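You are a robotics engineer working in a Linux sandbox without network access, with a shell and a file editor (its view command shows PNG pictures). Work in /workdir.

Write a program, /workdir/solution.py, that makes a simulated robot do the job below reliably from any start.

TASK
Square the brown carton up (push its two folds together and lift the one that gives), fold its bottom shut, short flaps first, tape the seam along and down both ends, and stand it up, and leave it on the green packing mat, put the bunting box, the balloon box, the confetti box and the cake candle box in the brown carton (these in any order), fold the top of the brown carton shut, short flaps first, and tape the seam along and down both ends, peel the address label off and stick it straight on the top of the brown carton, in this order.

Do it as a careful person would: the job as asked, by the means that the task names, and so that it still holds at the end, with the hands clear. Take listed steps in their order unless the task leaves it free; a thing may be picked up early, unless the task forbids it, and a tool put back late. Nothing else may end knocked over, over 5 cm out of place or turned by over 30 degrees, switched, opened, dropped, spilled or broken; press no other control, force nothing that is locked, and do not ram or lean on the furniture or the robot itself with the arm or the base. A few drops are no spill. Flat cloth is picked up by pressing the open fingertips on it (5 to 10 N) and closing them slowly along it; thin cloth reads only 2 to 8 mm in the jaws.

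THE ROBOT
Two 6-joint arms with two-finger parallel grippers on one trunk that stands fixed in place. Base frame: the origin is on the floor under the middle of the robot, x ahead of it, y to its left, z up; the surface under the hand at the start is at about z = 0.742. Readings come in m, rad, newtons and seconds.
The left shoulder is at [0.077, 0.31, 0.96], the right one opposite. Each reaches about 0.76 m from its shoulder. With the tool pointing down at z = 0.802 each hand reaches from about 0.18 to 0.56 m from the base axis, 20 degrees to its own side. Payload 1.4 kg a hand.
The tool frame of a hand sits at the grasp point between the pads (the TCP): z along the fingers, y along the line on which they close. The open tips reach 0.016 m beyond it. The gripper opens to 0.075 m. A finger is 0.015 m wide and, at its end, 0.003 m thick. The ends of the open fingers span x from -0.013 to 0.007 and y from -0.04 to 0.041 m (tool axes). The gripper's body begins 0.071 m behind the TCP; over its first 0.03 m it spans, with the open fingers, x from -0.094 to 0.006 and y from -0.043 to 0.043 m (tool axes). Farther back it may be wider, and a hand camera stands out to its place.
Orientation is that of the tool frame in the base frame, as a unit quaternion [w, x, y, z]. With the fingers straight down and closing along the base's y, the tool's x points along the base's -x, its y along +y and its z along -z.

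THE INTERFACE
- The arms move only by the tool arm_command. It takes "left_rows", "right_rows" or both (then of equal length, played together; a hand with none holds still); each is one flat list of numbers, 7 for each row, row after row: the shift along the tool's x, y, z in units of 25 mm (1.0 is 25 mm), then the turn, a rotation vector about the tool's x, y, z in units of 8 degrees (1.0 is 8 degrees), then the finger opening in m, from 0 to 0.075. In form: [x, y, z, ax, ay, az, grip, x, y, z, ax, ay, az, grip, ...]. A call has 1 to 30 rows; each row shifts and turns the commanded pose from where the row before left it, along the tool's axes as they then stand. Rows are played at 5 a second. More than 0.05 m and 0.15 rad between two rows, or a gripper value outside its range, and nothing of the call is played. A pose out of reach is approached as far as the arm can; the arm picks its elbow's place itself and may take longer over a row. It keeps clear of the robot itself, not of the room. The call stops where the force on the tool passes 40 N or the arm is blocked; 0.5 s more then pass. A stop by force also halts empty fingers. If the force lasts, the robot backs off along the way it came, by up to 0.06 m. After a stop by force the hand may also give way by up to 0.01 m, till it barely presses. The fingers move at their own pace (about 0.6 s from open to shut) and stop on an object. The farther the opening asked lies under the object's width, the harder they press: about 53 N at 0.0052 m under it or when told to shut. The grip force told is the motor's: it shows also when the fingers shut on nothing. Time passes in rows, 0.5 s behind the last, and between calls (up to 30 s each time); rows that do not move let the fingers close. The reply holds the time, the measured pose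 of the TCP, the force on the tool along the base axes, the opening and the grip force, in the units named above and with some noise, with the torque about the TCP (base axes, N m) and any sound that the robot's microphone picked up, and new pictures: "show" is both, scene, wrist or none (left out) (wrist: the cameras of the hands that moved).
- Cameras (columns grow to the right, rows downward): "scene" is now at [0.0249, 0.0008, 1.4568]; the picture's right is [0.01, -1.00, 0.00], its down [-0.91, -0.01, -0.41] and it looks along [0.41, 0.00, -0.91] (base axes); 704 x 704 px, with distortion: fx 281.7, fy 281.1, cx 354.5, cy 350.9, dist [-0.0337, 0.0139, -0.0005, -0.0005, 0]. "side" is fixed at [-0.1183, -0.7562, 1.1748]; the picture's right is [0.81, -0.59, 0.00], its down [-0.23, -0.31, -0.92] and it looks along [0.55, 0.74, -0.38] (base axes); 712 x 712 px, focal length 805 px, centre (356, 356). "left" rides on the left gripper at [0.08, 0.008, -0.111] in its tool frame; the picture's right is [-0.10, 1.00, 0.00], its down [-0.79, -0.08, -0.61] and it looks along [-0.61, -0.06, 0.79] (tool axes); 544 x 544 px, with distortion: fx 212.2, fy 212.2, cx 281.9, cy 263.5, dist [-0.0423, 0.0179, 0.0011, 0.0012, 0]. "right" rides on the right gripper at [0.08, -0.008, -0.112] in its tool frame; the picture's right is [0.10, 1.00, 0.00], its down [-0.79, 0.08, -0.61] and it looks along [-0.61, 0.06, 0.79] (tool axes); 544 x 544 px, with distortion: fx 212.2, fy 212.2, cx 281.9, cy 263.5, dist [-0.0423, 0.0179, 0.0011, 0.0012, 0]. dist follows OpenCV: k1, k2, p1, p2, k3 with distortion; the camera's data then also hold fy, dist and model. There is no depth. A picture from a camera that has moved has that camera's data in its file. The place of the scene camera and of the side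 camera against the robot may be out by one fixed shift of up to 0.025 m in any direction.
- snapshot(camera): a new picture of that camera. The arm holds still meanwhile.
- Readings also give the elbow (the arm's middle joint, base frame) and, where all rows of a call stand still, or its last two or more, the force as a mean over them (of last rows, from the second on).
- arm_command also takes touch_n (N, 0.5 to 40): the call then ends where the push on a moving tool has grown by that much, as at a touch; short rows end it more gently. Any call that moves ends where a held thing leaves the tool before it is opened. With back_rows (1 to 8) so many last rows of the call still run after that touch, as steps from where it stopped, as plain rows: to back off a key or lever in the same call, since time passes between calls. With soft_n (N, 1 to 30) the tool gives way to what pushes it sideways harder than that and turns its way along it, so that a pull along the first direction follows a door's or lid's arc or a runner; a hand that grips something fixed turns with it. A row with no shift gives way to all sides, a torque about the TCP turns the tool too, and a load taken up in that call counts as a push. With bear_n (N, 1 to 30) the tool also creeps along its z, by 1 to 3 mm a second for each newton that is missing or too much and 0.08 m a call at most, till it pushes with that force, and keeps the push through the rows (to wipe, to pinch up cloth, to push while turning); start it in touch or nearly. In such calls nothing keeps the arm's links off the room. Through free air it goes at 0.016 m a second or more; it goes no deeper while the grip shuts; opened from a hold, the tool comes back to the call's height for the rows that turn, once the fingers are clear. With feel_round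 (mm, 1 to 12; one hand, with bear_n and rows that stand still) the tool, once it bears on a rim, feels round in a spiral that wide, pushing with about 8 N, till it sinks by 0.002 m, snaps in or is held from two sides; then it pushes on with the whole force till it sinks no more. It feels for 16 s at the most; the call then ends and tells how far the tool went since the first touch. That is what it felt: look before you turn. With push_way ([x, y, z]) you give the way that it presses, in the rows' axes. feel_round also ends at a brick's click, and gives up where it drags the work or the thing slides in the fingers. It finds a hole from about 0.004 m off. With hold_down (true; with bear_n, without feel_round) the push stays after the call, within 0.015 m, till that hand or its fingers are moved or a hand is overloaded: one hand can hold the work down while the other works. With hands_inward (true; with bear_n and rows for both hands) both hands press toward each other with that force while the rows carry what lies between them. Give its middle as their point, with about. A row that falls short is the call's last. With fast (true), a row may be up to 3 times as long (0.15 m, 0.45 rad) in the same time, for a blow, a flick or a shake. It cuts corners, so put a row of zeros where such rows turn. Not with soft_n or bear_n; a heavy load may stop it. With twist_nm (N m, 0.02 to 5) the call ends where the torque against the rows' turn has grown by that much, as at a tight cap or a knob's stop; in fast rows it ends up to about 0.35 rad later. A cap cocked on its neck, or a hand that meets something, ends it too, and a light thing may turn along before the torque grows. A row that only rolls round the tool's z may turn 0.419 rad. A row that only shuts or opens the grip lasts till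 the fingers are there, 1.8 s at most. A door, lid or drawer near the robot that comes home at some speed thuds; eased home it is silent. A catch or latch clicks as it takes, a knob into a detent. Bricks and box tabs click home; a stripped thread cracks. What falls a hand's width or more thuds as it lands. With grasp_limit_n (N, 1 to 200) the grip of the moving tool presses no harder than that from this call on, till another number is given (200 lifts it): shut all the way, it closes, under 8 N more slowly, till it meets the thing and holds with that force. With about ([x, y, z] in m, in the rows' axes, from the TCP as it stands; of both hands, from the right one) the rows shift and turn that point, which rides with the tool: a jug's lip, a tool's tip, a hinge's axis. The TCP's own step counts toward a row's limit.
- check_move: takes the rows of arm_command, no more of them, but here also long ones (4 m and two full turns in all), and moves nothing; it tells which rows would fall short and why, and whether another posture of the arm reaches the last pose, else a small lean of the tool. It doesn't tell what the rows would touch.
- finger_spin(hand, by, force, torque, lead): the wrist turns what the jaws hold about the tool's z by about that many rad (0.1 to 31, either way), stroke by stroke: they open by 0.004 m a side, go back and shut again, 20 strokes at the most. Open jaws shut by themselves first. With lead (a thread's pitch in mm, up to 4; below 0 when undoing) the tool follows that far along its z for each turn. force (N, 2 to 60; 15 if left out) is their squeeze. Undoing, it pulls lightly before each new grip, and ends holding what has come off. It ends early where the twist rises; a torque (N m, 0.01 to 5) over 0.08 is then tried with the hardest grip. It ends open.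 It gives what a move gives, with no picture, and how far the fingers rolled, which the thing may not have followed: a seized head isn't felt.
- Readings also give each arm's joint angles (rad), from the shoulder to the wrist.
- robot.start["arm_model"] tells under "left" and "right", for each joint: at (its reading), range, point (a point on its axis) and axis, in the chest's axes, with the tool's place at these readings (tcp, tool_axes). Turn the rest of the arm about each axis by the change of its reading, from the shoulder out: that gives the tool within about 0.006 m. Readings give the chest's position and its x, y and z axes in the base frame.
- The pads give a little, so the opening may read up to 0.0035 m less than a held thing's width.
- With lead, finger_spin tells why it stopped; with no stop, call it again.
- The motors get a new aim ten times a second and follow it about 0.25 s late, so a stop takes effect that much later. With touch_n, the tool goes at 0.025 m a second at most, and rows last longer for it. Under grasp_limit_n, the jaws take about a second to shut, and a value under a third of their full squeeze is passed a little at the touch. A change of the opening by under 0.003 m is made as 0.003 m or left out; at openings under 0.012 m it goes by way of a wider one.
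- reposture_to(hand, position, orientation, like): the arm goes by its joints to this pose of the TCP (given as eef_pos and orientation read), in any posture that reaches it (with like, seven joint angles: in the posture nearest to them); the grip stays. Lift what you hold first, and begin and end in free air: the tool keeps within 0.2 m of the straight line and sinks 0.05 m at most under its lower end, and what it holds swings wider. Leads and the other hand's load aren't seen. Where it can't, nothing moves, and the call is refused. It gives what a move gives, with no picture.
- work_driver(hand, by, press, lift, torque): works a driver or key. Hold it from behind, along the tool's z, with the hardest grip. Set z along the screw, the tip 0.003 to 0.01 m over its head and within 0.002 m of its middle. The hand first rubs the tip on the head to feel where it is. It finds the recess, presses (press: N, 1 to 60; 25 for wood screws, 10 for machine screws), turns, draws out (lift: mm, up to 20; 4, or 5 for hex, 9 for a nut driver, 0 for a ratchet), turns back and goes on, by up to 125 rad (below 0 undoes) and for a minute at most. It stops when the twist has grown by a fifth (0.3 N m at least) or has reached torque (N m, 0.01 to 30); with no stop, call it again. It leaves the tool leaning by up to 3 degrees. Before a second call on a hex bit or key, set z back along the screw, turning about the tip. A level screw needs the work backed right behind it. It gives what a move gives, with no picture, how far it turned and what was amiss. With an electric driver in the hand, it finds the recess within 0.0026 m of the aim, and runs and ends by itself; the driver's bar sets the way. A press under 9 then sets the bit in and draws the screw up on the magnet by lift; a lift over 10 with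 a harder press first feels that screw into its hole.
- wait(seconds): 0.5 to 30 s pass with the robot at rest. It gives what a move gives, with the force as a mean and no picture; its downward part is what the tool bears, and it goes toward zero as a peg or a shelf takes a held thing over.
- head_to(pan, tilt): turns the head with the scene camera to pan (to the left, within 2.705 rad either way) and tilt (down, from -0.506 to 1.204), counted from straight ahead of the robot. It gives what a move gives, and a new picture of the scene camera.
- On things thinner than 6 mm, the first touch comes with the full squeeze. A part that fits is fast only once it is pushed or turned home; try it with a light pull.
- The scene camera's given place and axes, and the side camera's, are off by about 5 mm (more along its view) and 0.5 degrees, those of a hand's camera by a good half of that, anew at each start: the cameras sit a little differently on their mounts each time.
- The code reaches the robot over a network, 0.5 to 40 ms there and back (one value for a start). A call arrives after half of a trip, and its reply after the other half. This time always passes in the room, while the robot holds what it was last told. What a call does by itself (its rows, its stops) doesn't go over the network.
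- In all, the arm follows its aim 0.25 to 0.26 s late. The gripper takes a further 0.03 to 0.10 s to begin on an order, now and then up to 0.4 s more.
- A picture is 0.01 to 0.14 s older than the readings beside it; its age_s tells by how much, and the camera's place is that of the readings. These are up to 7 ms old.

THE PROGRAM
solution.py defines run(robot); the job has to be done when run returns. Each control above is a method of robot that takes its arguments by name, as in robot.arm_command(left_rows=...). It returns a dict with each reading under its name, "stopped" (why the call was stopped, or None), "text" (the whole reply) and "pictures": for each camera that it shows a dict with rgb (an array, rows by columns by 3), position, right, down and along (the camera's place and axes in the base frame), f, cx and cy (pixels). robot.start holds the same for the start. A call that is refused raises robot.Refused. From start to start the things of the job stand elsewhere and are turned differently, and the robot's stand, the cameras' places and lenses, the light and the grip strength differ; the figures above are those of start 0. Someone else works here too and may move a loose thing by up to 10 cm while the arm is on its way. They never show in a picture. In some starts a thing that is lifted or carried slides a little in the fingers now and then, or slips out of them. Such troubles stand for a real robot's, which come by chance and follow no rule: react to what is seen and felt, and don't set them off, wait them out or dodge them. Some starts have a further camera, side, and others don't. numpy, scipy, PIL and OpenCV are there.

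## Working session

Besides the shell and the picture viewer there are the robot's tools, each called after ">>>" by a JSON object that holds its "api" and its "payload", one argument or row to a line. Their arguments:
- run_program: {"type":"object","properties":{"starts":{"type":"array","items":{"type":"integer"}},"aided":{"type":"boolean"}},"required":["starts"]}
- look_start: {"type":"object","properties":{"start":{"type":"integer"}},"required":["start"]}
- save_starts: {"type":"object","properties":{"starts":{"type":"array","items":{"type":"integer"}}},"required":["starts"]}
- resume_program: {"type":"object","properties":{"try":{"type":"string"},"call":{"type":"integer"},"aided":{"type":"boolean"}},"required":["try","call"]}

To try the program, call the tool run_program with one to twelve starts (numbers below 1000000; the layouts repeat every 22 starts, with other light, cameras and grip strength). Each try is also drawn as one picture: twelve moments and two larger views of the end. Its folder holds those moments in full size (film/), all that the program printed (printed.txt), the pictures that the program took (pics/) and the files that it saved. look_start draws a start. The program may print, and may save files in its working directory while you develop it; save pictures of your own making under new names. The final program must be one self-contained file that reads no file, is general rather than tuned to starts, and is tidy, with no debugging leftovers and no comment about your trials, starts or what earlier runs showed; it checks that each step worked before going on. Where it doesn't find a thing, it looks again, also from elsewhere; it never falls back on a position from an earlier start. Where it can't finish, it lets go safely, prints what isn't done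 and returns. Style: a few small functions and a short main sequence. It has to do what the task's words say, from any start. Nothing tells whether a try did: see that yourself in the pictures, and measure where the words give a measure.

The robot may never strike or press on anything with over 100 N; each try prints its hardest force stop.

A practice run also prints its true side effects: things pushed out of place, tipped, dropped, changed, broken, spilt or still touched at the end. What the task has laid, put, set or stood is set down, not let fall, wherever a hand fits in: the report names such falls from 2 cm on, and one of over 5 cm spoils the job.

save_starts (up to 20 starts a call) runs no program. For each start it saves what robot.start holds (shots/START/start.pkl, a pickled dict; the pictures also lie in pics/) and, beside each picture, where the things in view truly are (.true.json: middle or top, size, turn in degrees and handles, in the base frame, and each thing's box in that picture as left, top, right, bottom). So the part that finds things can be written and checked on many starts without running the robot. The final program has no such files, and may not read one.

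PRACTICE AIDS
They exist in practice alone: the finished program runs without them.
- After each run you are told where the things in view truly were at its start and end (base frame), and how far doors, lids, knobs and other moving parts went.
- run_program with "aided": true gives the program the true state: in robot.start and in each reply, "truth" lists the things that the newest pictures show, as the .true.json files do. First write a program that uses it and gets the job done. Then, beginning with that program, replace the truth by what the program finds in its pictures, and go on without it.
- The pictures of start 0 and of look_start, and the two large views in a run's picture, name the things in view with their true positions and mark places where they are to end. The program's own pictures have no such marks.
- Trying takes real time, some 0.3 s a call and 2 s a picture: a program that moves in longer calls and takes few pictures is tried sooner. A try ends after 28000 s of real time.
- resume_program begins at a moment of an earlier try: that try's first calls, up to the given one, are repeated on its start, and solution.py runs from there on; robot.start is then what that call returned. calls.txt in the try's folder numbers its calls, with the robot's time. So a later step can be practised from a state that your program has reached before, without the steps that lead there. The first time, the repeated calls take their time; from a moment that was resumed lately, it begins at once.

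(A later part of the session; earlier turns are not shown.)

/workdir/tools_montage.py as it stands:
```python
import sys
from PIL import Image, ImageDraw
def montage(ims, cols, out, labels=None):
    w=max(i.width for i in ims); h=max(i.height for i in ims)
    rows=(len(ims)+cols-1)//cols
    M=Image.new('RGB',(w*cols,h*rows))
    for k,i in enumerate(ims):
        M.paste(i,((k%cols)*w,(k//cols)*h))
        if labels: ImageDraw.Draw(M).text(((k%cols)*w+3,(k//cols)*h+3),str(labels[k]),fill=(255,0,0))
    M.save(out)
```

```bash
cd /workdir && cat src/j_gun.py src/k_boxes.py src/l_label.py
```

```text
# ---------------------------------------------------------------- the tape gun

ROLLER, ROLLER_RADIUS, HANDLE, GUN_WEIGHT = V(0.1415, -0.0505, 0), 0.012, V(-0.045, -0.0175, -0.004), 3.9
GUN_CENTRE = V(0.02, -0.005, 0)
GUN = np.array([(f, -0.0175, 0, 0.019) for f in (-0.138, -0.11, -0.08, -0.05, -0.02)]
               + [(0.04 + 0.03 * np.cos(a), 0.008 + 0.03 * np.sin(a), 0, 0.029) for a in np.arange(8) * np.pi / 4]
               + [(f, l, z, 0.014) for f, l in ((0.1415, -0.0505), (0.115, -0.03)) for z in (-0.014, 0.014)])


def lying_gun(handle, yaw):
    R = rot(yaw * Z)
    return Gun(handle - R @ HANDLE, R)


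def take_gun(rig, blocks, facing, then=()):
    """Grip the lying gun's handle from above, the fingers' slope toward its nose (0) or its end (180), fit to lay it then so."""
    hand, gun = rig.right, rig.things["gun"]

    def ways():
        for pitch in (90, 80, 70, 60, 50) if facing == 0 else (90,):
            R = lean(facing, pitch)
            poses = [(g.p + g.R @ (HANDLE - 0.025 * X * (facing == 0)), g.R @ R, 0.05) for g in (gun, *then)]
            yield [raised(poses[0], 0.06), *poses]

    path = choose(hand, ways(), [thing for thing in rig.things.values() if thing is not gun] + blocks)[1:]
    reach_for(rig, hand, "gun", path[0], blocks)
    rig.move({hand: path[:1]}, speed=0.08, rest=1)
    if abs(rig.grip(hand, 0.0, grasp_limit_n=200) - 0.022) > 0.004:
        raise Failed("the fingers missed the gun's handle")
    (p, R), _ = path[0][:2], rig.things.pop("gun")
    hand.hold(np.column_stack([(gun.p + GUN[:, :3] @ gun.R.T - p) @ R, GUN[:, 3]]), GUN_WEIGHT, (gun.p + gun.R @ GUN_CENTRE - p) @ R, path[0])
    return path, ((p - gun.p) @ gun.R, gun.R.T @ R)


def move_gun(rig, carton, goal):
    """Lay the gun like goal."""
    gun, hand, blocks = rig.things["gun"], rig.right, carton.blocks()
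    start, end = gun.p + gun.R @ HANDLE, goal.p + goal.R @ HANDLE
    first, last = bearing(gun.R[:, 0]), bearing(goal.R[:, 0])
    path, _ = take_gun(rig, blocks, 0, [lying_gun(start + (end - start) * t, first + (last - first) * t) for t in np.linspace(0, 1, 7)[1:]])
    rig.move({hand: [raised(pose, 0.06)[:2] for pose in path]}, speed=0.08, turn=0.5)
    set_down(rig, hand, path[-1], blocks)
    rig.things["gun"] = goal
    return carton


def gun_pose(grip, roller, s, rise, force=0 * Z):
    """The hand's pose that has the roller at a point and pressing with a force, and the handle leading along s and raised by rise degrees."""
    nose, left = -s * np.cos(rise * DEG) - Z * np.sin(rise * DEG), Z * np.cos(rise * DEG) - s * np.sin(rise * DEG)
    G = np.column_stack([nose, left, cross(nose, left)])
    p = roller + G @ (grip[0] - ROLLER)
    return p, G @ grip[1], 0.0, np.r_[force, cross(roller - p, force)]


def tape(rig, carton, depth=0.055):
    """Roll one strip up the right wall, along the seam and down the left wall; the left hand starts on the two long flaps."""
    left, right = rig.hands
    s, top, blocks, things = carton.seam, carton.top, carton.blocks(), list(rig.things.values())
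    end, r, force = LONG / 2 + BOARD, ROLLER_RADIUS, 4.5
    gun, facing = rig.things["gun"], left.pose[1]

    def hold(along, force, height=0.004):
        return pushing(tips(top + along * s + height * Z, facing, 0.034), -force * Z)

    def roll(along, height, rise, onward=0.0, down=0.0):
        return gun_pose(grip, top + along * s + height * Z, s, rise, force * (onward * s - down * Z))

    def last_wall(rise):
        return [roll(end - 0.012, r, rise, 0, 1), roll(end + 0.002, r, rise, 0, 0.7), roll(end + 0.011, 0.008, rise, 0, 0.35),
                roll(end + r + 0.002, -0.003, rise), roll(end + r, -0.01, rise, -1), roll(end + r, -depth - 0.005, rise, -1),
                roll(end + r + 0.02, -depth, rise)]

    rig.move({left: [hold(0.08, 9), hold(0, 9), hold(0, 20)]}, speed=0.06)
    lying, grip = take_gun(rig, blocks, 180)
    rig.move({right: [raised(lying[0], 0.1)[:2]]}, speed=0.1)
    ready = roll(-end - 0.04, -depth, 90)
    rig.travel(right, ready[:3], blocks)
    rig.settle({right: ready}, within=0.002)
    rig.move({right: [roll(-end - r, -depth, 95), roll(-end - r, -depth, 95, 1)]}, speed=0.04, rest=2)
    rig.move({right: [roll(-end - r, 0, 90, 1), roll(-end - 0.008, 0.009, 88, 0.7, 0.35), roll(0.008 - end, r, 84, 0.25, 0.7),
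                      roll(0.03 - end, r, 75, 0, 1)]}, speed=0.04)
    rig.move({right: [roll(-0.04, r, 70, 0, 1), roll(0, r, 70, 0, 1.4)], left: [hold(0.05, 9), hold(0.095, 9)]}, speed=0.04)
    rig.move({left: [hold(0.1, 0, 0.01), hold(0.2, 0)]}, speed=0.1)
    rig.travel(left, overhead(left), blocks)
    finish = choose(right, [last_wall(rise) for rise in (22, 27, 32)], things, enough=0.02)
    rig.move({right: finish[:1]}, speed=0.04)
    spots = [top + along * s + 0.055 * cross(Z, s) + 0.003 * Z for along in (0, -0.03)]
    presses = [tips(spot, lean(yaw, pitch)) for spot, pitch, yaw in product(spots, (45, 55, 35), (-30, -15, -45))]
    above, press, firmly = choose(left, [[raised(press, 0.04), press, pushing(press, -18 * Z)] for press in presses], (),
                                  [np.vstack(bodies(right, finish + [right.command(pose) for pose in finish]))])
    rig.travel(left, above, blocks)
    rig.move({left: [press, firmly]}, speed=0.06, rest=1)
    rig.move({right: finish[1:]}, speed=0.04)
    rig.move({left: [press, above]}, speed=0.1)
    rig.travel(left, overhead(left), blocks)
    rig.move({right: [roll(end + 0.045, -depth - 0.005, 52), roll(end + 0.05, 0.07, 55), roll(0, 0.07, 65)]}, speed=0.1)
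    set_down(rig, right, lying[0], blocks)
    rig.things["gun"] = gun
    return carton


# ---------------------------------------------------------------- the boxes

def box_grip(box, pitch, along, opening, roll=0):
    """The pose that has the box between the pads, along so far from its middle, the fingers pointing down toward its x."""
    height = max(box.half[2] - 0.008, 0.019 - box.half[2] + 0.4 * opening * abs(np.sin(roll * DEG)))
    return box.p + box.R @ V(along, 0, height), box.R @ rot(roll * DEG * X) @ lean(0, pitch), opening


def both_ways(box):
    return box, Block(box.p, box.R @ rot(np.pi * Z), box.half)


def filling(box):
    """Balls of no size all over the box."""
    return np.column_stack([box.points(np.array(list(product((-1, -0.5, 0, 0.5, 1), (-1, 0, 1), (-1, 1))))), np.zeros(30)])


def take_box(rig, hand, name, pose, blocks):
    """Grip the box in this pose and lift it."""
    reach_for(rig, hand, name, pose, blocks)
    rig.move({hand: [pose]}, speed=0.08, rest=1)
    rig.grip(hand, 0.0, grasp_limit_n=12)
    check_grip(hand, name)
    corners = rig.things.pop(name).points(np.array(list(product((-1, 0, 1), (-1, 1), (-1, 1)))))
    hand.hold(np.column_stack([(corners - pose[0]) @ pose[1], np.zeros(len(corners))]), 0.4, source=pose)
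    rig.move({hand: [raised(pose, 0.06)[:2]]}, speed=0.1)
    check_grip(hand, name)


def check_grip(hand, name):
    if abs(hand.opening + 0.001 - BOXES[name][1]) > 0.005:
        raise Failed(f"the {name} isn't in the fingers")


def easy_to_take(hand, box, around):
    """Whether the slanting grip with which a box is laid in the carton has room here."""
    return any(margin(hand, [pick, raised(pick, 0.06)], around, floor=0.006) > 0.006
               for pick in [box_grip(side, 50, 0.015, OPEN) for side in both_ways(box)])


def lies_well(rig, hand, name, box, reserved):
    """Whether a box that lies so is out of the reserved blocks, and easy to take."""
    others = [thing for key, thing in rig.things.items() if key != name]
    return min(block.clearance(filling(box)) for block in reserved) > 0.004 and easy_to_take(hand, box, others + reserved[1:])


def set_aside(rig, carton, hand, name, reserved):
    """Move the box to the nearest spot where it lies well."""
    box, blocks = rig.things[name], carton.blocks()
    others = [thing for key, thing in rig.things.items() if key != name]

    def free(there):
        P, roomy = filling(there)[:, :3] - rig.mat, Block(there.p, there.R, there.half + (0.008, 0.008, 0))
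        return (P[:, 0].min() > -0.185 and abs(P[:, 1]).max() < 0.625
                and min(block.clearance(filling(there)) for block in others + blocks) > 0.035 and lies_well(rig, hand, name, roomy, reserved))

    spots = [Block(V(x, hand.s * y, box.p[2]), rot(yaw * DEG * Z), box.half)
             for x in rig.mat[0] + np.arange(-0.15, 0.2, 0.02) for y in np.arange(0.25, 0.71, 0.025) for yaw in (0, 90, 45, -45)]
    spots.sort(key=lambda there: np.linalg.norm(there.p - box.p) - 0.5 * abs(there.p[1]))
    picks = [(pitch, box_grip(start, pitch, 0, OPEN, roll))
             for roll in (0, 12, -12, 22, -22) for pitch in (85, 65, 45) for start in both_ways(box)]
    picks = [(pitch, pick) for pitch, pick in picks if margin(hand, [raised(pick, 0.06), pick], others + blocks) > 0.004][:3]
    ways = ([pick, *[raised(box_grip(end, pitch, 0, OPEN), height) for height in (0.06, 0.002)]]
            for there in filter(free, spots) for pitch, pick in picks for end in both_ways(there))
    pick, _, place = choose(hand, ways, others + blocks, enough=0.004)
    take_box(rig, hand, name, pick, blocks)
    set_down(rig, hand, place, blocks)
    return carton


def stowing(hand, carton, box, row):
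    """Ways to lay a box flat in the carton's half that is farther from the hand, in the far row (1) or the near one (-1)."""
    onward, away = -hand.s * carton.seam, cross(carton.seam, Z)
    middle = carton.middle + onward * (LONG / 2 - 0.009 - box.half[0]) - (TALL / 2 - 1.5 * BOARD - box.half[2]) * Z
    places = ((0.038, 15), (0.034, 12), (0.03, 8)) if row > 0 else ((0.027, 6), (0.023, 0))
    for (across, tilt), pitch, grip in product(places, (50, 45, 55, 40), (0.064, 0.056, 0.072)):
        there = Block(middle + row * across * away + box.half[1] * np.sin(tilt * DEG) * Z,
                      rot(row * tilt * DEG * -carton.seam) @ rot(bearing(onward) * Z), box.half)
        along = min(grip - (middle - carton.middle) @ onward, box.half[0] - 0.012)
        pose = box_grip(there, pitch, along, 2 * box.half[1] + 0.006)
        yield there, (pitch, along), [(pose[0] + height * Z - row * away * inward, *pose[1:])
                                      for height, inward in ((0.195, across), (0.14, across), (0.09, 0.7 * across), (0.045, 0.005), (0, 0))]


def stow(rig, carton, hand, name, row):
    """Put one box in the carton."""
    box, blocks = rig.things[name], carton.blocks()
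    around = [thing for key, thing in rig.things.items() if key != name] + blocks
    inside = blocks + [Block(carton.spot(*block.p), carton.R @ block.R, block.half) for block in rig.stowed.values()]
    offers = []
    for there, grip, path in stowing(hand, carton, box, row):
        room = margin(hand, path, inside, floor=-0.005)
        for side in both_ways(box):
            pick = box_grip(side, *grip, OPEN)
            offers.append((min(room + 0.005, margin(hand, [pick, raised(pick, 0.06)], around)), pick, there, path))
    room, pick, there, path = max(offers, key=lambda offer: offer[0])
    say('   stow', name, '%.3f' % room, why(hand, path, inside), '|', why(hand, [pick, raised(pick, 0.06)], around))  # DEV
    if room < -0.003:
        raise Failed(f"there is no room to put the {name} in")
    take_box(rig, hand, name, pick, blocks)
    rig.travel(hand, (*path[0][:2], 0.0), blocks)
    rig.settle({hand: path[0][:2]}, within=0.002)
    confirm(rig, carton)
    rig.move({hand: [pose[:2] for pose in path[1:]]}, speed=0.08, rest=1)
    check_grip(hand, name)
    hand.hold()
    rig.stowed[name] = Block((V(*there.p[:2], MAT_TOP + 2 * BOARD + box.half[2]) - carton.p) @ carton.R,
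                             carton.R.T @ rot(bearing(carton.seam) * Z), box.half - 0.004 * Y)
    rig.grip(hand, path[-1][2])
    rig.move({hand: path[-2::-1]}, speed=0.1)
    return carton


# ---------------------------------------------------------------- the label

TAB, FREE = 0.013, 0.078
LABEL_BALLS = np.array([(x, y, 0.1, 0.01) for x in (-0.03, 0.03) for y in (-0.04, 0.04)])


def label_spot(carton):
    return carton.top + 0.033 * cross(Z, carton.seam)


def laying(carton, pitch, camera):
    """The path that brings the pinched label down along the seam, its free end first, and then draws the fingers out."""
    s = carton.seam
    R, end = lean(bearing(-s) / DEG, pitch, camera), label_spot(carton) - s * LABEL[0] / 2
    way = [tips(end + FREE * (s * np.cos(a) + Z * np.sin(a)) - R[:, 2] * (LABEL[0] - TAB - FREE), R)
           for a in np.linspace(pitch + 30, 0, 7) * DEG]
    return [raised(way[0], 0.03), *way, (way[-1][0] + 0.03 * s, R, 0.012), (way[-1][0] + 0.045 * s + 0.03 * Z, R, 0.012)]


def peeling(label, pitch, camera):
    """The path that pinches the end of the label that stands out from the feeder, and draws the label up and off."""
    onward = label.R[:, 0]
    tab = label.p - onward * (LABEL[0] / 2 - TAB)
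    pinch = tips(tab, lean(bearing(onward) / DEG, pitch, camera), 0.03)
    step = onward * (1 - np.cos((pitch + 10) * DEG)) + Z * np.sin((pitch + 10) * DEG)
    return [backed(pinch, 0.04), pinch, tips(tab + 0.1 * step, pinch[1]), tips(tab + 0.1 * step + 0.08 * Z, pinch[1])]


def peel(rig, label, path, blocks):
    hand = rig.left
    rig.travel(hand, path[0], [*blocks, label])
    rig.settle({hand: path[0]})
    rig.move({hand: path[1:2]}, speed=0.05, rest=1)
    rig.grip(hand, 0.0, grasp_limit_n=200)
    rig.move({hand: path[2:]}, speed=0.05, rest=1)
    hand.hold(LABEL_BALLS)


def stick(rig, carton, lay):
    """Lay the held label down along the path, let go of it under the other hand's fingers, and rub it down."""
    left, right = rig.hands
    s, blocks, middle = carton.seam, carton.blocks(), label_spot(carton)

    def rub(along, opening, force=5, height=0.003):
        return pushing(tips(middle + along * s + height * Z, R, opening), -force * Z)

    def wipe(start, end, opening):
        return [rub(start, opening, 0, 0.013), rub(start, opening, 0), rub(start, opening), rub(end, opening), rub(end, opening, 0, 0.013)]

    rig.travel(left, lay[0], blocks)
    rig.settle({left: lay[0]})
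    left.hold()
    rig.move({left: lay[1:-2]}, speed=0.04, rest=1)
    tell(rig, 'laid')  # DEV
    R = choose(right, [[tips(middle + along * s + 0.003 * Z, lean(bearing(s) / DEG - turn, pitch), 0.05) for along in (-0.015, -0.053, 0.053)]
                       for turn in (0, 20) for pitch in (50, 60, 40)], list(rig.things.values()), [*bodies(left, lay[-3:-1]), left.body(parked(left))],
               enough=0.012)[0][1]
    rig.travel(right, rub(-0.015, 0.05, 0, 0.03)[:3], blocks)
    rig.move({right: wipe(-0.015, -0.053, 0.05) + [rub(-0.015, 0.05, 0, 0.013), rub(-0.015, 0.05, 0), rub(-0.015, 0.05)]}, speed=0.05, rest=1)
    rig.grip(left, 0.012)
    rig.move({left: lay[-2:]}, speed=0.04)
    tell(rig, 'away')  # DEV
    park(rig, left, carton)
    rig.move({right: [rub(-0.015, 0.05, 0, 0.013), *wipe(0.053, -0.053, 0.05), *wipe(0.053, -0.053, 0.016), rub(-0.053, 0.016, 0, 0.04)]}, speed=0.05)
    return carton


def put_label(rig, carton, label):
    hand, things, ways = rig.left, list(rig.things.values()), []
    around = [thing for name, thing in rig.things.items() if name != "feeder"] + carton.blocks()
    for camera in (-90, 90):
        with contextlib.suppress(Failed):
            take = choose(hand, [peeling(label, pitch, camera) for pitch in (30, 22, 15, 8)], around, enough=0.015)
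            lay = choose(hand, [laying(carton, pitch, camera) for pitch in (25, 30, 20, 16)], things, enough=0.015)
            ways.append((min(margin(hand, take, around), margin(hand, lay, things), 0.015) - 0.01 * take[0][1][2, 2], take, lay))
    if not ways:
        raise Failed("the label can't be reached")
    _, take, lay = max(ways, key=lambda way: way[0])
    say('   label', '%.3f' % _, np.arcsin([-take[0][1][2, 2], -lay[0][1][2, 2]]) / DEG, take[0][1][:, 0], why(hand, take, around), '|', why(hand, lay, things))  # DEV
    peel(rig, label, take, carton.blocks())
    return stick(rig, carton, lay)
```

```bash
cd /workdir && cat src/m_job.py src/z_dev.py e41.py
```

```text
# ---------------------------------------------------------------- the job
# Each stage looks at the carton as last seen, does the one step that is due and returns the carton as it should then be.
# When nothing is left to do, it returns None.

def gun_rest(rig):
    """Where the gun lies between its uses, so that the right hand can take it for taping."""
    return lying_gun(V(np.clip(rig.mat[0] - 0.025, 0.47, 0.53), min(-0.38, rig.mat[1] - 0.33), TABLE_TOP + 0.025), -85 * DEG)


def gun_at(rig, goal, within, turn):
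    gun = thing(rig, "gun")
    return np.linalg.norm(gun.p - goal.p) < within and abs(wrap(bearing(gun.R[:, 0]) - bearing(goal.R[:, 0]))) < turn


def thing(rig, name):
    if name not in rig.things:
        raise Failed(f"the {name} doesn't show")
    return rig.things[name]


def hand_for(rig, name):
    return rig.left if thing(rig, name).p[1] > rig.mat[1] else rig.right


def make_room(rig, carton):
    """Move the boxes out of the way of the carton and the gun."""
    low, high = min(rig.mat[1] - 0.31, -0.26), max(rig.mat[1] + 0.25, 0.24)
    reserved = [Block(V(0.5, (low + high) / 2, TABLE_TOP), np.eye(3), V(0.4, (high - low) / 2, 0.04)), gun_rest(rig)]
    for name in sorted(set(BOXES) - set(rig.stowed), key=lambda name: -abs(thing(rig, name).p[1])):
        if not lies_well(rig, hand_for(rig, name), name, rig.things[name], reserved):
            return set_aside(rig, carton, hand_for(rig, name), name, reserved)
    return None


def square_up(rig, carton):
    if carton.skew > 68 * DEG:
        return None
    if carton.flaps["back", BOTTOM] > -15 * DEG:
        return raise_flap(rig, carton)
    y, angle = (0.075, 88 * DEG) if carton.skew < 23 * DEG else (-0.02, 143 * DEG)
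    goal = carton.but(p=V(np.clip(rig.mat[0] - 0.04, 0.48, 0.52), rig.mat[1] + y, carton.p[2]), R=LYING)
    if carton.like(goal, 0.012, 4 * DEG):
        return fold_walls(rig, carton, angle)
    turn = rotvec(LYING @ carton.R.T)
    return shift(rig, carton, goal if np.linalg.norm(turn) < 55 * DEG else goal.placed(goal.middle, rot(turn / 2) @ carton.R))


def closing_place(rig, carton, end):
    """The carton standing with this end up, where both hands and the gun reach all round it."""
    if end == BOTTOM:
        x = np.clip(rig.mat[0] - 0.11, 0.465, 0.475)
        middle = V(x, -0.055 - (x - 0.465), MAT_TOP + TALL / 2 + FLAP)
    else:
        x = np.clip(rig.mat[0] - 0.052, 0.46, 0.495)
        middle = V(x, np.clip(rig.mat[1] - 0.092, -0.05, 0.008 - 1.3 * max(x - 0.47, 0)), MAT_TOP + (TALL + BOARD) / 2)
    R = standing(105 * DEG, BOTTOM) if end == BOTTOM else rot(15 * DEG * Z) @ rot(np.pi * Y) @ standing(90 * DEG, BOTTOM)
    return carton.but(skew=90 * DEG).placed(middle, R).but(skew=carton.skew)


def splayed(carton):
    return max(carton.flaps[name, carton.upper] for name in (carton.near, carton.far)) < -7 * DEG


def close(rig, carton, end):
    """Fold this end shut, short flaps first, and tape it."""
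    if carton.shut(end):
        return None if shows_tape(head_view(rig), carton) else carton.folded(carton.near, 55 * DEG).folded(carton.far, 55 * DEG)
    if not gun_at(rig, gun_rest(rig), 0.02, 8 * DEG):
        return move_gun(rig, carton, gun_rest(rig))
    goal = closing_place(rig, carton, end)
    if abs(carton.R[2, 1]) < 0.5:
        return upend(rig, carton, goal)
    if rig.troubled and carton.flaps[carton.facing(carton.seam), end] < 15 * DEG and not splayed(carton):
        return spread(rig, carton)
    if not carton.like(goal, 0.007 if rig.troubled else 0.018):
        return slide(rig, carton, goal)
    for name, least, fold in ((carton.facing(-carton.seam), 50, fold_right), (carton.facing(carton.seam), 50, fold_left), (carton.near, 25, tuck)):
        if carton.flaps[name, end] < least * DEG:
            return fold(rig, carton)
    carton = fold_long(rig, carton)
    park(rig, rig.right, carton)
    return tape(rig, see(rig, carton))


def loading_place(rig, carton):
    return carton.placed(V(np.clip(rig.mat[0] - 0.07, 0.445, 0.472), 0, MAT_TOP + (TALL + BOARD) / 2), rot(np.pi * Y) @ standing(90 * DEG, BOTTOM))


def stand_up(rig, carton):
    if carton.R[2, 1] > 0.5:
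        return None
    if carton.R[2, 1] > -0.5:
        return upend(rig, carton, loading_place(rig, carton))
    return lay_over(rig, carton, carton.placed(V(*carton.middle[:2] + (0.04, 0.03), MAT_TOP + WIDE / 2 + BOARD),
                                               rot(np.pi / 2 * Y) @ standing(90 * DEG, BOTTOM)))


def fill(rig, carton):
    """Each hand lays its two boxes in the carton's other half, the first in the far row."""
    waiting = [name for name in BOXES if name not in rig.stowed]
    if not waiting:
        return None
    if not carton.like(loading_place(rig, carton), 0.007 if rig.troubled else 0.015, 5 * DEG):
        return slide(rig, carton, loading_place(rig, carton))
    if not rig.stowed and not splayed(carton):
        return spread(rig, carton)
    hand = hand_for(rig, waiting[0])
    if rig.troubled and (moved := make_room(rig, carton)):
        return moved
    return stow(rig, carton, hand, waiting[0], 1 if len(waiting) % 2 == 0 else -1)


def label(rig, carton):
    if rig.labelled:
        return None
    rig.labelled = True
    return put_label(rig, carton, label_on(thing(rig, "feeder")))


def put_gun_back(rig, carton):
    return None if gun_at(rig, rig.gun_home, 0.02, 10 * DEG) else move_gun(rig, carton, rig.gun_home)


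STAGES = {"making room": (make_room, 9),
          "squaring the carton up": (square_up, 14),
          "closing and taping its bottom": (lambda rig, carton: close(rig, carton, BOTTOM), 14),
          "standing it up on the mat": (stand_up, 5),
          "putting the boxes in": (fill, 14),
          "closing and taping its top": (lambda rig, carton: close(rig, carton, TOP), 13),
          "sticking the label on": (label, 4),
          "putting the gun back": (put_gun_back, 4)}


def work(rig, stage, steps):
    """Do the stage step by step, looking after each what has come of it."""
    for _ in range(steps):
        step_log(rig, stage)  # DEV
        before = rig.carton
        try:
            expected, rig.troubled = stage(rig, before), False
        except Failed as trouble:
            print(f"{trouble}: looking again")
            say('!! trouble', trouble, [f.name for f in traceback.extract_tb(trouble.__traceback__)][1:])  # DEV
            expected, rig.troubled = rig.carton, True
            withdraw(rig, expected)
        if expected is None:
            return
        for hand in rig.hands:
            park(rig, hand, expected)
        see(rig, expected, before)
    raise Failed("too many tries")


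# ================================================================ dev harness
import pickle, os, sys, json, traceback, time
np.set_printoptions(precision=3, suppress=True, linewidth=170)
LOG = open('log.txt', 'w'); DRY = False; HOOK = None
def say(*a):
    LOG.write(" ".join(map(str,a))+"\n"); LOG.flush()
TRACE=open('trace.txt','w')
def trace(n,name,k,r):
    fs=[f.name for f in traceback.extract_stack()[:-2] if f.name not in ('g','call','play','move','work','experiment','run','<lambda>','<module>') and 'solution' in f.filename][-3:]
    out='%d %.0fs %s %s'%(n,r.get('clock',0),'/'.join(fs),name if name!='arm_command' else 'rows%d'%(len(k.get('left_rows') or k.get('right_rows'))//7))
    if name=='snapshot': out+=' '+k['camera']
    for h in ('left','right'):
        if h+'_rows' in k and 'RIG' in globals():
            hand=getattr(RIG,h); hand.read(r); p,R=hand.pose
            out+=' | %s tip %s f %s o %.4f'%(h[0].upper(),((p+R[:,2]*TIP)*1000).round().astype(int),hand.force.round().astype(int),hand.opening)
    if 'right_rows' in k and RIG.right.weight>1 and RIG.carton:
        c=RIG.carton; b=RIG.right.body(RIG.right.pose); d=b[-4:-2,:3].mean(0)-c.top; n=b[-17,:3]-b[-13,:3]
        out+=' roller s %.0f x %.0f z %.0f rise %.0f tq %.2f'%(d@c.seam*1000,d@cross(c.seam,Z)*1000,d[2]*1000,np.arctan2(n[2],n@c.seam)/DEG,RIG.right.torque@cross(c.seam,Z))
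    out+=' '+' '.join(l for l in r.get('text','').split('\n') if l.startswith('heard'))
    TRACE.write(out+'\n'); TRACE.flush()
class Counted:
    def __init__(s, robot, n=0): s.r = robot; s.n = n; s.start = robot.start; s.truth = {}; s.note(robot.start)
    def note(s, r):
        s.now = {t['name']: t for t in r.get('truth', [])}
        s.truth.update(s.now)
    def __getattr__(s, name):
        f = getattr(s.r, name)
        def g(**k):
            r = f(**k); s.n += 1; s.note(r)
            trace(s.n,name,k,r)
            if r.get('stopped'): say('   [%d] stop:' % s.n, str(r['stopped'])[:150])
            for line in r.get('text', '').split('\n'):
                if not line.startswith(('left_', 'right_', 'clock', 'chest', 'head', 'left joints', 'right joints', 'stopped in', 'stops so', 'taken')) and line: say('   [%d] text:' % s.n, line[:200])
            return r
        return g
class Packer(pickle.Pickler):
    def persistent_id(s,o):
        return (type(o).__name__,o.__dict__) if globals().get(type(o).__name__) is type(o) and hasattr(o,'__dict__') else None
class Unpacker(pickle.Unpickler):
    def persistent_load(s,k):
        o=globals()[k[0]].__new__(globals()[k[0]]); o.__dict__.update(k[1]); return o
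def checkpoint(rig, name, **state):
    robot, reply = rig.robot, rig.reply; rig.robot = rig.reply = None
    f=open(f'cp_{name}.pkl', 'wb'); Packer(f,4).dump(dict(n=robot.n, truth=robot.truth, rig={k: v for k, v in rig.__dict__.items() if k not in ('left', 'right', 'hands')}, hands=[h.__dict__ for h in rig.hands], state=state)); f.close()
    rig.robot, rig.reply = robot, reply; say('== cp', name, 'call', robot.n)
def restore(robot, path):
    d = Unpacker(open(path, 'rb')).load(); c = Counted(robot, d['n']); c.truth = {**d['truth'], **c.truth}
    rig = Rig.__new__(Rig); rig.things={}; rig.__dict__.update(d['rig']); rig.robot, rig.reply = c, robot.start
    rig.hands = [Hand.__new__(Hand) for _ in range(2)]
    for h, s in zip(rig.hands, d['hands']): h.trim=np.zeros(3); h.astray=False; h.hold(); h.__dict__.update(s)
    rig.left, rig.right = rig.hands
    globals()['RIG'] = rig
    return rig, d['state']
TELL=True
def tell(rig, tag='', cams=None, names=None, T=None):
    if cams is None and not TELL: return
    T = dict(T or {})
    if cams is None: cams=('side','scene') if rig.side else ('scene',)
    for c in cams:
        rig.call('snapshot', camera=c); T.update(rig.robot.now)
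    out = []
    for n, t in T.items():
        if 'now' in t: out.append(n[13:].replace(' flap', '').replace('bottom', 'B').replace('top', 'T') + '=%.0f' % t['now'])
        elif n in (names or ('brown carton',)): out.append('%s %s y%s t%s' % (n, t.get('centre'), t.get('yaw'), t.get('tilt')))
    out = [o.replace('brown carton','C').replace('front ','f').replace('back ','b').replace('left ','l').replace('right ','r') for o in out if not o.endswith(('=0','=-0')) and not o.startswith('back wall')]
    say('[%d]' % rig.robot.n, *([tag, 'L', rig.left.pose[0], rig.left.force.round(0), 'R', rig.right.pose[0], rig.right.force.round(0)] if tag else []), ' '.join(sorted(out)))
    return T
def run(robot):
    try: experiment(robot)
    except KeyboardInterrupt: say('enough')
    except Exception: say(traceback.format_exc()); _print('EXC')
def tip(p,Rm,g=0.0): return (p-Rm[:,2]*TIP,Rm,g)
def flat(T):
    c=T['brown carton']; C=V(*c['centre'][:2],0.742); a=c['yaw']*DEG; u=V(np.cos(a),np.sin(a),0); return C,u,np.cross(Z,u)
def stiff(rig,h):
    q0=joints_for(h.side,*h.aim)[0]; q1=joints_for(h.side,*h.reading)[0]; p,_,P,A=chain(h.side,q1); J=np.vstack([np.cross(A,p-P).T,A.T])
    say('     ',h.side,'dq',q1-q0,'tau',(J.T@np.r_[h.force,rig.reply[h.side+'_wrist_torque']]).round(2))
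def chk(h,pose,tag=''):
    b=balls(h.side,pose[:2],pose[2] if len(pose)>2 else 0); say('   chk',tag,h.side,'room %.2f plinth %.3f table %.3f'%(h.room(pose[:2]),PLINTH.clearance(b),TABLE.clearance(b[4:])))
def fresh(robot):
    rig=Rig(Counted(robot)); globals()['RIG']=rig; return rig
def low(p,Rm,g=0.075):
    "pose that puts the lower finger's tip at p"
    up=Rm[:,1]*np.sign(Rm[2,1]); return (p-Rm[:,2]*TIP+up*(g/2+0.0015),Rm,g)
def campose(at, target, up):
    "tool pose that puts the hand camera at `at`, with `target` in the free upper part of the picture; `up`: where tool x points"
    d=unit(target-at); R=frame(d,up)@rot(Y*12*DEG); return at-R@CAMERA,R
def merit(h,pose,blocks=()):
    b=balls(h.side,pose[:2],pose[2] if len(pose)>2 else 0)
    return min(h.room(pose[:2])*0.1,PLINTH.clearance(b),TABLE.clearance(b[4:]),*[k.clearance(b) for k in blocks])
def bestview(h,at,target,other=None,blocks=()):
    d=unit(target-at); e=unit(np.cross(d,V(0.3,0.2,1))); out=[]
    ob=balls(other.side,other.pose,other.opening) if other else None
    for a in np.arange(0,360,15)*DEG:
        for t in (-5,0,5):
            R=frame(d,rot(d*a)@e)@rot(Y*t*DEG); pose=(at-R@CAMERA,R,0.075); m=merit(h,pose,blocks)
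            if other:
                b=balls(h.side,pose[:2],0.075); m=min(m,(np.linalg.norm(b[:,None,:3]-ob[None,:,:3],axis=2)-b[:,None,3]-ob[None,:,3]).min())
            out.append((m,pose))
    m,pose=max(out,key=lambda o:o[0]); say('   view merit %.3f'%m,pose[0]); return pose if m>0.005 else None
def truth_blocks(T,gun=None):
    out=[]
    for n,t in T.items():
        if n.endswith(' box') or n in ('label feeder','red tape gun'): out.append(Block(t['centre'],rot(Z*t['yaw']*DEG),V(*t['size'])/2))
    if gun and 'red tape gun' not in T: out.append(Block(V(gun[0],gun[1],0.769),rot(Z*gun[2]*DEG),V(0.307,0.125,0.058)/2))
    return out
def angles(T): return {n[13:].replace(' flap','').replace('bottom','B').replace('top','T'):t['now'] for n,t in T.items() if 'now' in t}
def true_carton(rig,guess=None,cams=('side','scene'),tag='see',T=None):
    if DRY: return guess
    T=tell(rig,tag,cams,None,T); old=rig.robot.truth; c=guess.but() if guess else None
    if c is None:
        C,u,v=flat(old); c=Carton(C+BOARD*Z,np.column_stack([u,v,Z]))
    for n,t in T.items():
        w=n.split()
        if 'now' not in t: continue
        if w[3]=='wall': c.skew=(180-t['now'] if w[2]=='back' else t['now'])*DEG
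        else: c.flaps[w[2],1 if w[3]=='top' else -1]=t['now']*DEG
    def res(x):
        k=c.but(p=c.p+x[:3],R=rot(x[3:])@c.R); out=[]
        for n,t in T.items():
            w=n.split()
            if n=='brown carton': out+=[*(k.wall('front').p-t['centre'])]
            elif 'now' in t: out+=[*((k.wall(w[2]) if w[3]=='wall' else k.flap(w[2],1 if w[3]=='top' else -1)).p-t['centre'])]
        return np.r_[out,x*1e-4]
    f=least_squares(res,np.zeros(6)); x=f.x
    if abs(f.fun).max()>0.002: say('   true_carton misfit %.4f'%abs(f.fun).max())
    return c.but(p=c.p+x[:3],R=rot(x[3:])@c.R)
def flatten(c):
    "the same carton with its axes snapped to the level"
    k=np.argmax(abs(c.R[2])); n=c.R[:,k]*np.sign(c.R[2,k]); ax=np.cross(n,Z)
    return c.placed(c.middle,rot(ax)@c.R)
def why(hand,path,blocks,other=None):
    out=[]
    for n,pose in enumerate(path):
        q,r=joints_for(hand.side,*pose[:2]); m=np.minimum(q-LOW,HIGH-q); out.append((0.15*r if r>=0.03 else r-1,n,'reach' if r<m.min()-1e-9 else 'J%d'%(m.argmin()+1)))
        if r<0.03: continue
        b=hand.body(pose)
        for k,blk,bb,e in [('plinth',PLINTH,b,0),('table',TABLE,b[10:],0.004)]+[('blk%d'%i,x,b,0) for i,x in enumerate(blocks)]:
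            cl=[blk.clearance(x[None]) for x in bb]; out.append((min(cl)+e,n,'%s/ball%d'%(k,np.argmin(cl)+len(b)-len(bb))))
        if other is not None: out.append((apart(b,other[min(n,len(other)-1)]),n,'other'))
    seen=set(); res=[]
    for v,n,k in sorted(out):
        if k.split('/')[0] not in seen and len(res)<3 and v<0.03: seen.add(k.split('/')[0]); res.append('%s@%d %.3f'%(k,n,v))
    return ', '.join(res)

_play=Rig.play; CHUNK=0
def play(rig,tracks,**o):
    n=max(len(t) for t in tracks.values())
    if not CHUNK or rig.right.weight<1 or rig.right not in tracks or rig.stage!='tape' or np.linalg.norm((rig.right.body(rig.right.pose)[-3,:3]-rig.carton.top)*(1,1,2))>0.21: return _play(rig,tracks,**o)
    for k in range(0,n,CHUNK): _play(rig,{h:t[k:k+CHUNK] for h,t in tracks.items() if t[k:k+CHUNK]},**o)
Rig.play=play
_move=Rig.move; STEP=0
def move(rig,paths,**o):
    n=max(len(p) for p in paths.values())
    if not STEP or n<8 or DRY: return _move(rig,paths,**o)
    for k in range(0,n,STEP):
        r=_move(rig,{h:p[k:k+STEP] for h,p in paths.items() if p[k:k+STEP]},**o); tell(rig,'step%d'%k)
        if r: return r
Rig.move=move
RESUME=[]; UNTIL=99; STEPS=999
#CFG
SEES=[]; WRIST=[]; _print=print
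def print(*a): say('PRINT',*a)
def errs(a,b):
    k=loose_flaps(b)
    return 'd %s yaw %.1f skew %.1f flaps %s'%(((a.middle-b.middle)*1000).round().astype(int),rotvec(a.R@b.R.T)[2]/DEG,(a.skew-b.skew)/DEG,[round((a.flaps[f]-b.flaps[f])/DEG) for f in k])
def pack(shot): return {**shot,'rgb':cv2.imencode('.png',shot['rgb'])[1]}
def seen_log(rig,view,votes,guess,before,fit):
    shot=rig.reply['pictures']['scene']; T=dict(rig.robot.now); m=misfit(view,votes,fit)
    if not T:
        if rig.side: rig.call('snapshot',camera='side')
        say('[%d] fit'%rig.robot.n,fit.middle,'%.0f'%(bearing(fit.seam)/DEG),'skew %.0f'%(fit.skew/DEG),[round(fit.flaps[f]/DEG) for f in loose_flaps(fit)],'misfit %.3f'%m,'| guess',errs(guess,fit)); return
    true=flatten(true_carton(rig,fit,('side',) if rig.side else (),'',T)); true=true.but(p=true.p+rig.off)
    SEES.append(dict(stage=rig.stage,n=rig.robot.n,shot=pack(shot),err=rig.head_error,balls=np.vstack([h.body(h.pose) for h in rig.hands]),guess=vars(guess),true=vars(true),before=vars(before or guess),
        brown=np.packbits(rig.also_brown),mat=rig.mat,things={k:(b.p,b.R,b.half) for k,b in rig.things.items()},T=T,off=rig.off))
    say('     guess',errs(guess,true),'| fit',errs(fit,true),'misfit %.3f'%m)
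def wrist_log(rig,hand,name,share):
    t=rig.robot.truth.get('red tape gun' if name=='gun' else name); b=rig.things[name]
    say('   wrist',name,'%.2f'%share,t and name in rig.robot.now and ((b.p-rig.off-t['centre'])*1000).round())
def step_log(rig,stage):
    global STEPS
    rig.count+=1; checkpoint(rig,'%02d'%rig.count,k=rig.k); STEPS-=1
    if STEPS<0: raise KeyboardInterrupt
def spy(name):
    f=globals()[name]
    def g(rig,*a,**k):
        say('>',name,*[x for x in a if isinstance(x,str)]); rig.stage=name; return f(rig,*a,**k)
    globals()[name]=g
for n in 'set_aside raise_flap shift fold_walls move_gun upend slide spread fold_right fold_left tuck fold_long tape lay_over stow put_label'.split(): spy(n)
def experiment(robot):
    if RESUME and robot.start['clock']>0:
        def clock(path):
            d,f=os.path.split(path); n=Unpacker(open(path,'rb')).load()['n']; return [float(l.split()[1]) for l in open(d+'/calls.txt') if l.split()[0]==str(n)][0]
        path=min(RESUME,key=lambda p:abs(clock(p)-robot.start['clock'])); say('resume',path)
        rig,st=restore(robot,path); k0=st['k']; rig.count-=1
    else:
        rig=fresh(robot); rig.side='side' in robot.start['pictures']; survey(rig); k0=0; T=rig.robot.truth; rig.off=np.zeros(3); rig.count=-1
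        if T: rig.off=(rig.mat-T['green packing mat']['top'])*(1,1,0); say('frame off',rig.off,'side',rig.side)
    try:
        for rig.k,(what,(stage,n)) in list(enumerate(STAGES.items()))[k0:UNTIL]: work(rig,stage,n)
        say('DONE'); _print('DONE')
    finally: pickle.dump(SEES,open('sees.pkl','wb'))
```

```bash
cd /workdir && ls runs | tail -8; nproc; for d in runs/076_start7; do cat $d/trace.txt | cut -c1-200 | head -50; cat $d/log.txt | cut -c1-220 | head -30; done
```

```text
072_start15
072_start18
072_start7
073_start3
074_start3
075_start18
076_start7
077_start10
2
289 673s stand_up/lay_over/travel rows14 | L tip [386  68 895] f [-1  1  1] o 0.0000 
290 676s stand_up/lay_over/travel rows14 | R tip [ 453 -202  893] f [-1  1  0] o 0.0000 
291 677s stand_up/lay_over/settle rows2 | L tip [386  68 895] f [0 0 0] o 0.0000 | R tip [ 453 -202  893] f [-1  1  0] o 0.0000 
292 678s stand_up/lay_over/settle rows2 | L tip [388  71 895] f [0 0 1] o 0.0000 | R tip [ 455 -202  893] f [0 1 0] o 0.0000 
293 680s stand_up/lay_over rows7 | L tip [395  39 902] f [-3 10  0] o 0.0000 | R tip [ 444 -167  897] f [  3 -11   0] o 0.0000 
294 0s stand_up/lay_over/tell snapshot side 
295 0s stand_up/lay_over/tell snapshot scene 
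296 683s stand_up/lay_over rows11 | L tip [411  74 967] f [-1  0  0] o 0.0000 | R tip [ 407 -118  965] f [1 0 0] o 0.0000 
297 0s stand_up/lay_over/tell snapshot side 
298 0s stand_up/lay_over/tell snapshot scene 
299 686s stand_up/lay_over rows15 | L tip [523  70 881] f [-1  0 -1] o 0.0000 | R tip [ 533 -108  915] f [ 1 -6 17] o 0.0000 
300 0s stand_up/lay_over/tell snapshot side 
301 0s stand_up/lay_over/tell snapshot scene 
302 689s stand_up/lay_over rows7 | L tip [536 118 865] f [ 0  0 -1] o 0.0000 | R tip [ 564 -159  901] f [ 6  0 13] o 0.0000 
303 692s park/travel rows14 | L tip [199 496 975] f [ 0  0 -1] o 0.0000 
304 696s park/travel rows14 | R tip [ 200 -500  972] f [0 0 0] o 0.0000 
305 0s see/head_view snapshot scene 
306 0s seen_log/true_carton/tell snapshot side 
resume /workdir/runs/072_start7/cp_18.pkl
== cp 18 call 288
> lay_over
[295] squeezed L [0.387 0.05  0.909] [-3. 10.  0.] R [ 0.442 -0.181  0.904] [  3. -11.  -0.] C [0.389, -0.074, 0.869] y-76.0 t90 bB=90 bT=2 fB=90 lB=90 lwall=89 rB=90
[298] hanging L [0.406 0.088 0.972] [-1. -0. -0.] R [ 0.403 -0.133  0.971] [ 1. -0.  0.] C [0.356, -0.016, 0.868] y-106.0 t90 bB=90 fB=90 fT=1 lB=90 lwall=89 rB=90 rwall=89
[301] down L [0.519 0.084 0.887] [-1. -0. -1.] R [ 0.529 -0.123  0.919] [ 1. -6. 17.] C [0.403, -0.029, 0.895] y-106.0 t103 bB=90 fB=90 lB=90 lwall=89 rB=90 rwall=89
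[306] C [0.534, -0.098, 0.897] y-107.0 t180 rT=1
     guess d [-29  73   1] yaw 16.5 skew 0.0 flaps [0] | fit d [0 0 1] yaw -0.3 skew 0.0 flaps [0] misfit 0.005
== cp 19 call 306
enough
```

```bash
cd /workdir && cat lg.sh ed.py k18.py; grep -n "lay_over" runs/072_start18/trace.txt | cut -c1-200
```

```text
#!/bin/bash
# lg.sh run start [from-pattern]: the log of a try
d=$(ls -d /workdir/runs/$1*_start$2/); grep -v '^    \(return\|raise\|\^\|~\)\|^  *\^\|^  *~' $d/log.txt | sed -n "/${3:-.}/,\$p" | sed 's/  */ /g' | cut -c1-${4:-230}
def sub(f,a,b,n=1):
    f='/workdir/src/'+f if '/' not in f else f
    s=open(f).read(); assert a in s,(f,a); open(f,'w').write(s.replace(a,b) if n==0 else s.replace(a,b,n))
def between(f,a,b,new):
    "replace from the start of a up to the start of b"
    f='/workdir/src/'+f if '/' not in f else f
    s=open(f).read(); i=s.index(a); j=s.index(b,i) if b else len(s); open(f,'w').write(s[:i]+new+s[j:])
from scan import *
import pickle,sys,traceback,time
from multiprocessing import Pool
LAY=pickle.load(open('LAY.pkl','rb')); lib.head_view=lambda r:0; lib.shows_tape=lambda *a:True; lib.see=lambda rig,c,*a,**k:c; lib.confirm=lambda *a:0; lib.check_grip=lambda *a:0; lib.reach_for=lambda rig,h,n,p,b:rig.travel(h,raised(p,0.06),b)
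Dry.routes='-r' in sys.argv
_sd=lib.set_down
def sd(rig,h,p,b): rig.last=p; _sd(rig,h,p,b)
lib.set_down=sd
def one(i):
    d=LAY[i]; rig=Dry(d['mat']); rig.things={k:Block(*b) if k!='gun' else lib.Gun(*b[:2]) for k,b in d['things'].items()}; rig.gun_home=rig.things['gun']; rig.stowed={}; rig.troubled=rig.labelled=False; c=Carton(*d['carton']); out=[]; t0=time.time()
    for what,(st,n) in lib.STAGES.items():
        NOTES.clear(); k=0
        try:
            while (e:=st(rig,c)) is not None:
                c=e; k+=1; assert k<n,what
                for h in rig.hands: park(rig,h,c)
                for nm in BOXES:
                    if nm not in rig.things and nm not in rig.stowed: p,R=rig.last[:2]; rig.things[nm]=Block(V(*p[:2],0.74+BOXES[nm][2]/2),rot(bearing(cross(R[:,1],Z))*Z),BOXES[nm]/2)
        except Failed as e: out.append('FAIL %s: %s %s %s'%(what,e,[f.name for f in traceback.extract_tb(sys.exc_info()[2])][2:],NOTES[-1:])); break
        bad=[(round(v*1000),t.split(' ')[0]) for v,t in NOTES if v<0.002 and 'label' not in what and not('closing' in what and t.startswith('r:blk') and v>-0.007) and v>-0.5]
        out.append('%d'%k+(' %s'%bad if bad else ''))
    return '%d %s %.0fs '%(i,d['mat'][:2],time.time()-t0)+'; '.join(out)
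with Pool(2) as p:
    for r in p.imap(one,[int(a) for a in sys.argv[1:] if a[0]!='-'] or range(22)): print(r,flush=True)grep: runs/072_start18/trace.txt: No such file or directory
```

```bash
cd /workdir && ls runs/076_start7/pics | head -20; cat mont.py | head -30; grep -n "squeezed\|hanging\|down L" runs/07[0-9]_start*/log.txt runs/06[0-9]_start*/log.txt | cut -c1-230 | tail -20
```

```text
335_side.json
335_side.png
342_side.json
342_side.png
343_scene.json
343_scene.png
345_side.json
345_side.png
346_scene.json
346_scene.png
348_side.json
348_side.png
349_scene.json
349_scene.png
353_scene.json
353_scene.png
354_side.json
354_side.png
#!/usr/bin/env python3
"""mont.py out cols size files...  (file may end in @x0,y0,x1,y1)"""
import sys
from PIL import Image, ImageDraw
out,cols,size=sys.argv[1],int(sys.argv[2]),int(sys.argv[3]); ims=[];L=[]
for f in sys.argv[4:]:
    f,_,c=f.partition('@'); i=Image.open(f).convert('RGB')
    if c: i=i.crop(tuple(map(int,c.split(','))))
    ims.append(i.resize((size,int(size*i.height/i.width)),Image.LANCZOS)); L.append(f.split('/')[-1][:-4])
from tools_montage import montage
montage(ims,cols,out,L)
runs/076_start7/log.txt:4:[295] squeezed L [0.387 0.05  0.909] [-3. 10.  0.] R [ 0.442 -0.181  0.904] [  3. -11.  -0.] C [0.389, -0.074, 0.869] y-76.0 t90 bB=90 bT=2 fB=90 lB=90 lwall=89 rB=90
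runs/076_start7/log.txt:5:[298] hanging L [0.406 0.088 0.972] [-1. -0. -0.] R [ 0.403 -0.133  0.971] [ 1. -0.  0.] C [0.356, -0.016, 0.868] y-106.0 t90 bB=90 fB=90 fT=1 lB=90 lwall=89 rB=90 rwall=89
runs/076_start7/log.txt:6:[301] down L [0.519 0.084 0.887] [-1. -0. -1.] R [ 0.529 -0.123  0.919] [ 1. -6. 17.] C [0.403, -0.029, 0.895] y-106.0 t103 bB=90 fB=90 lB=90 lwall=89 rB=90 rwall=89
runs/061_start7/log.txt:3:[236] squeezed L [0.387 0.055 0.906] [-3. 10.  1.] R [ 0.446 -0.177  0.904] [  2. -10.  -0.] C [0.396, -0.066, 0.87] y-75.0 t91 bB=90 fB=90 fT=1 lB=90 lwall=87 rB=90 rwall=87
runs/061_start7/log.txt:4:[238] hanging L [0.417 0.101 0.961] [-1.  9. -1.] R [ 0.416 -0.139  0.963] [ 1. -9. -0.] C [0.383, -0.019, 0.95] y-88.0 t136 bB=90 fB=90 lB=90 lwall=87 rB=90 rwall=87
runs/061_start7/log.txt:5:[240] down L [0.529 0.101 0.876] [-1.  9.  1.] R [ 0.528 -0.137  0.881] [-1. -9.  1.] C [0.505, -0.018, 0.903] y-89.0 t177 bB=90 fB=90 fT=1 lB=90 lwall=87 rB=90 rwall=87
```

```bash
cd /workdir && P=runs/076_start7/pics; ./mont.py v/a.png 2 600 $P/342_side.png@150,130,600,500 $P/343_scene.png@250,230,520,450 $P/345_side.png@150,130,600,500 $P/346_scene.png@250,230,520,450; ls runs/061_start7/pics | tail -12
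```

```text
289_side.json
289_side.png
291_side.json
291_side.png
293_side.json
293_side.png
294_scene.json
294_scene.png
304_side.json
304_side.png
305_scene.json
305_scene.png
```

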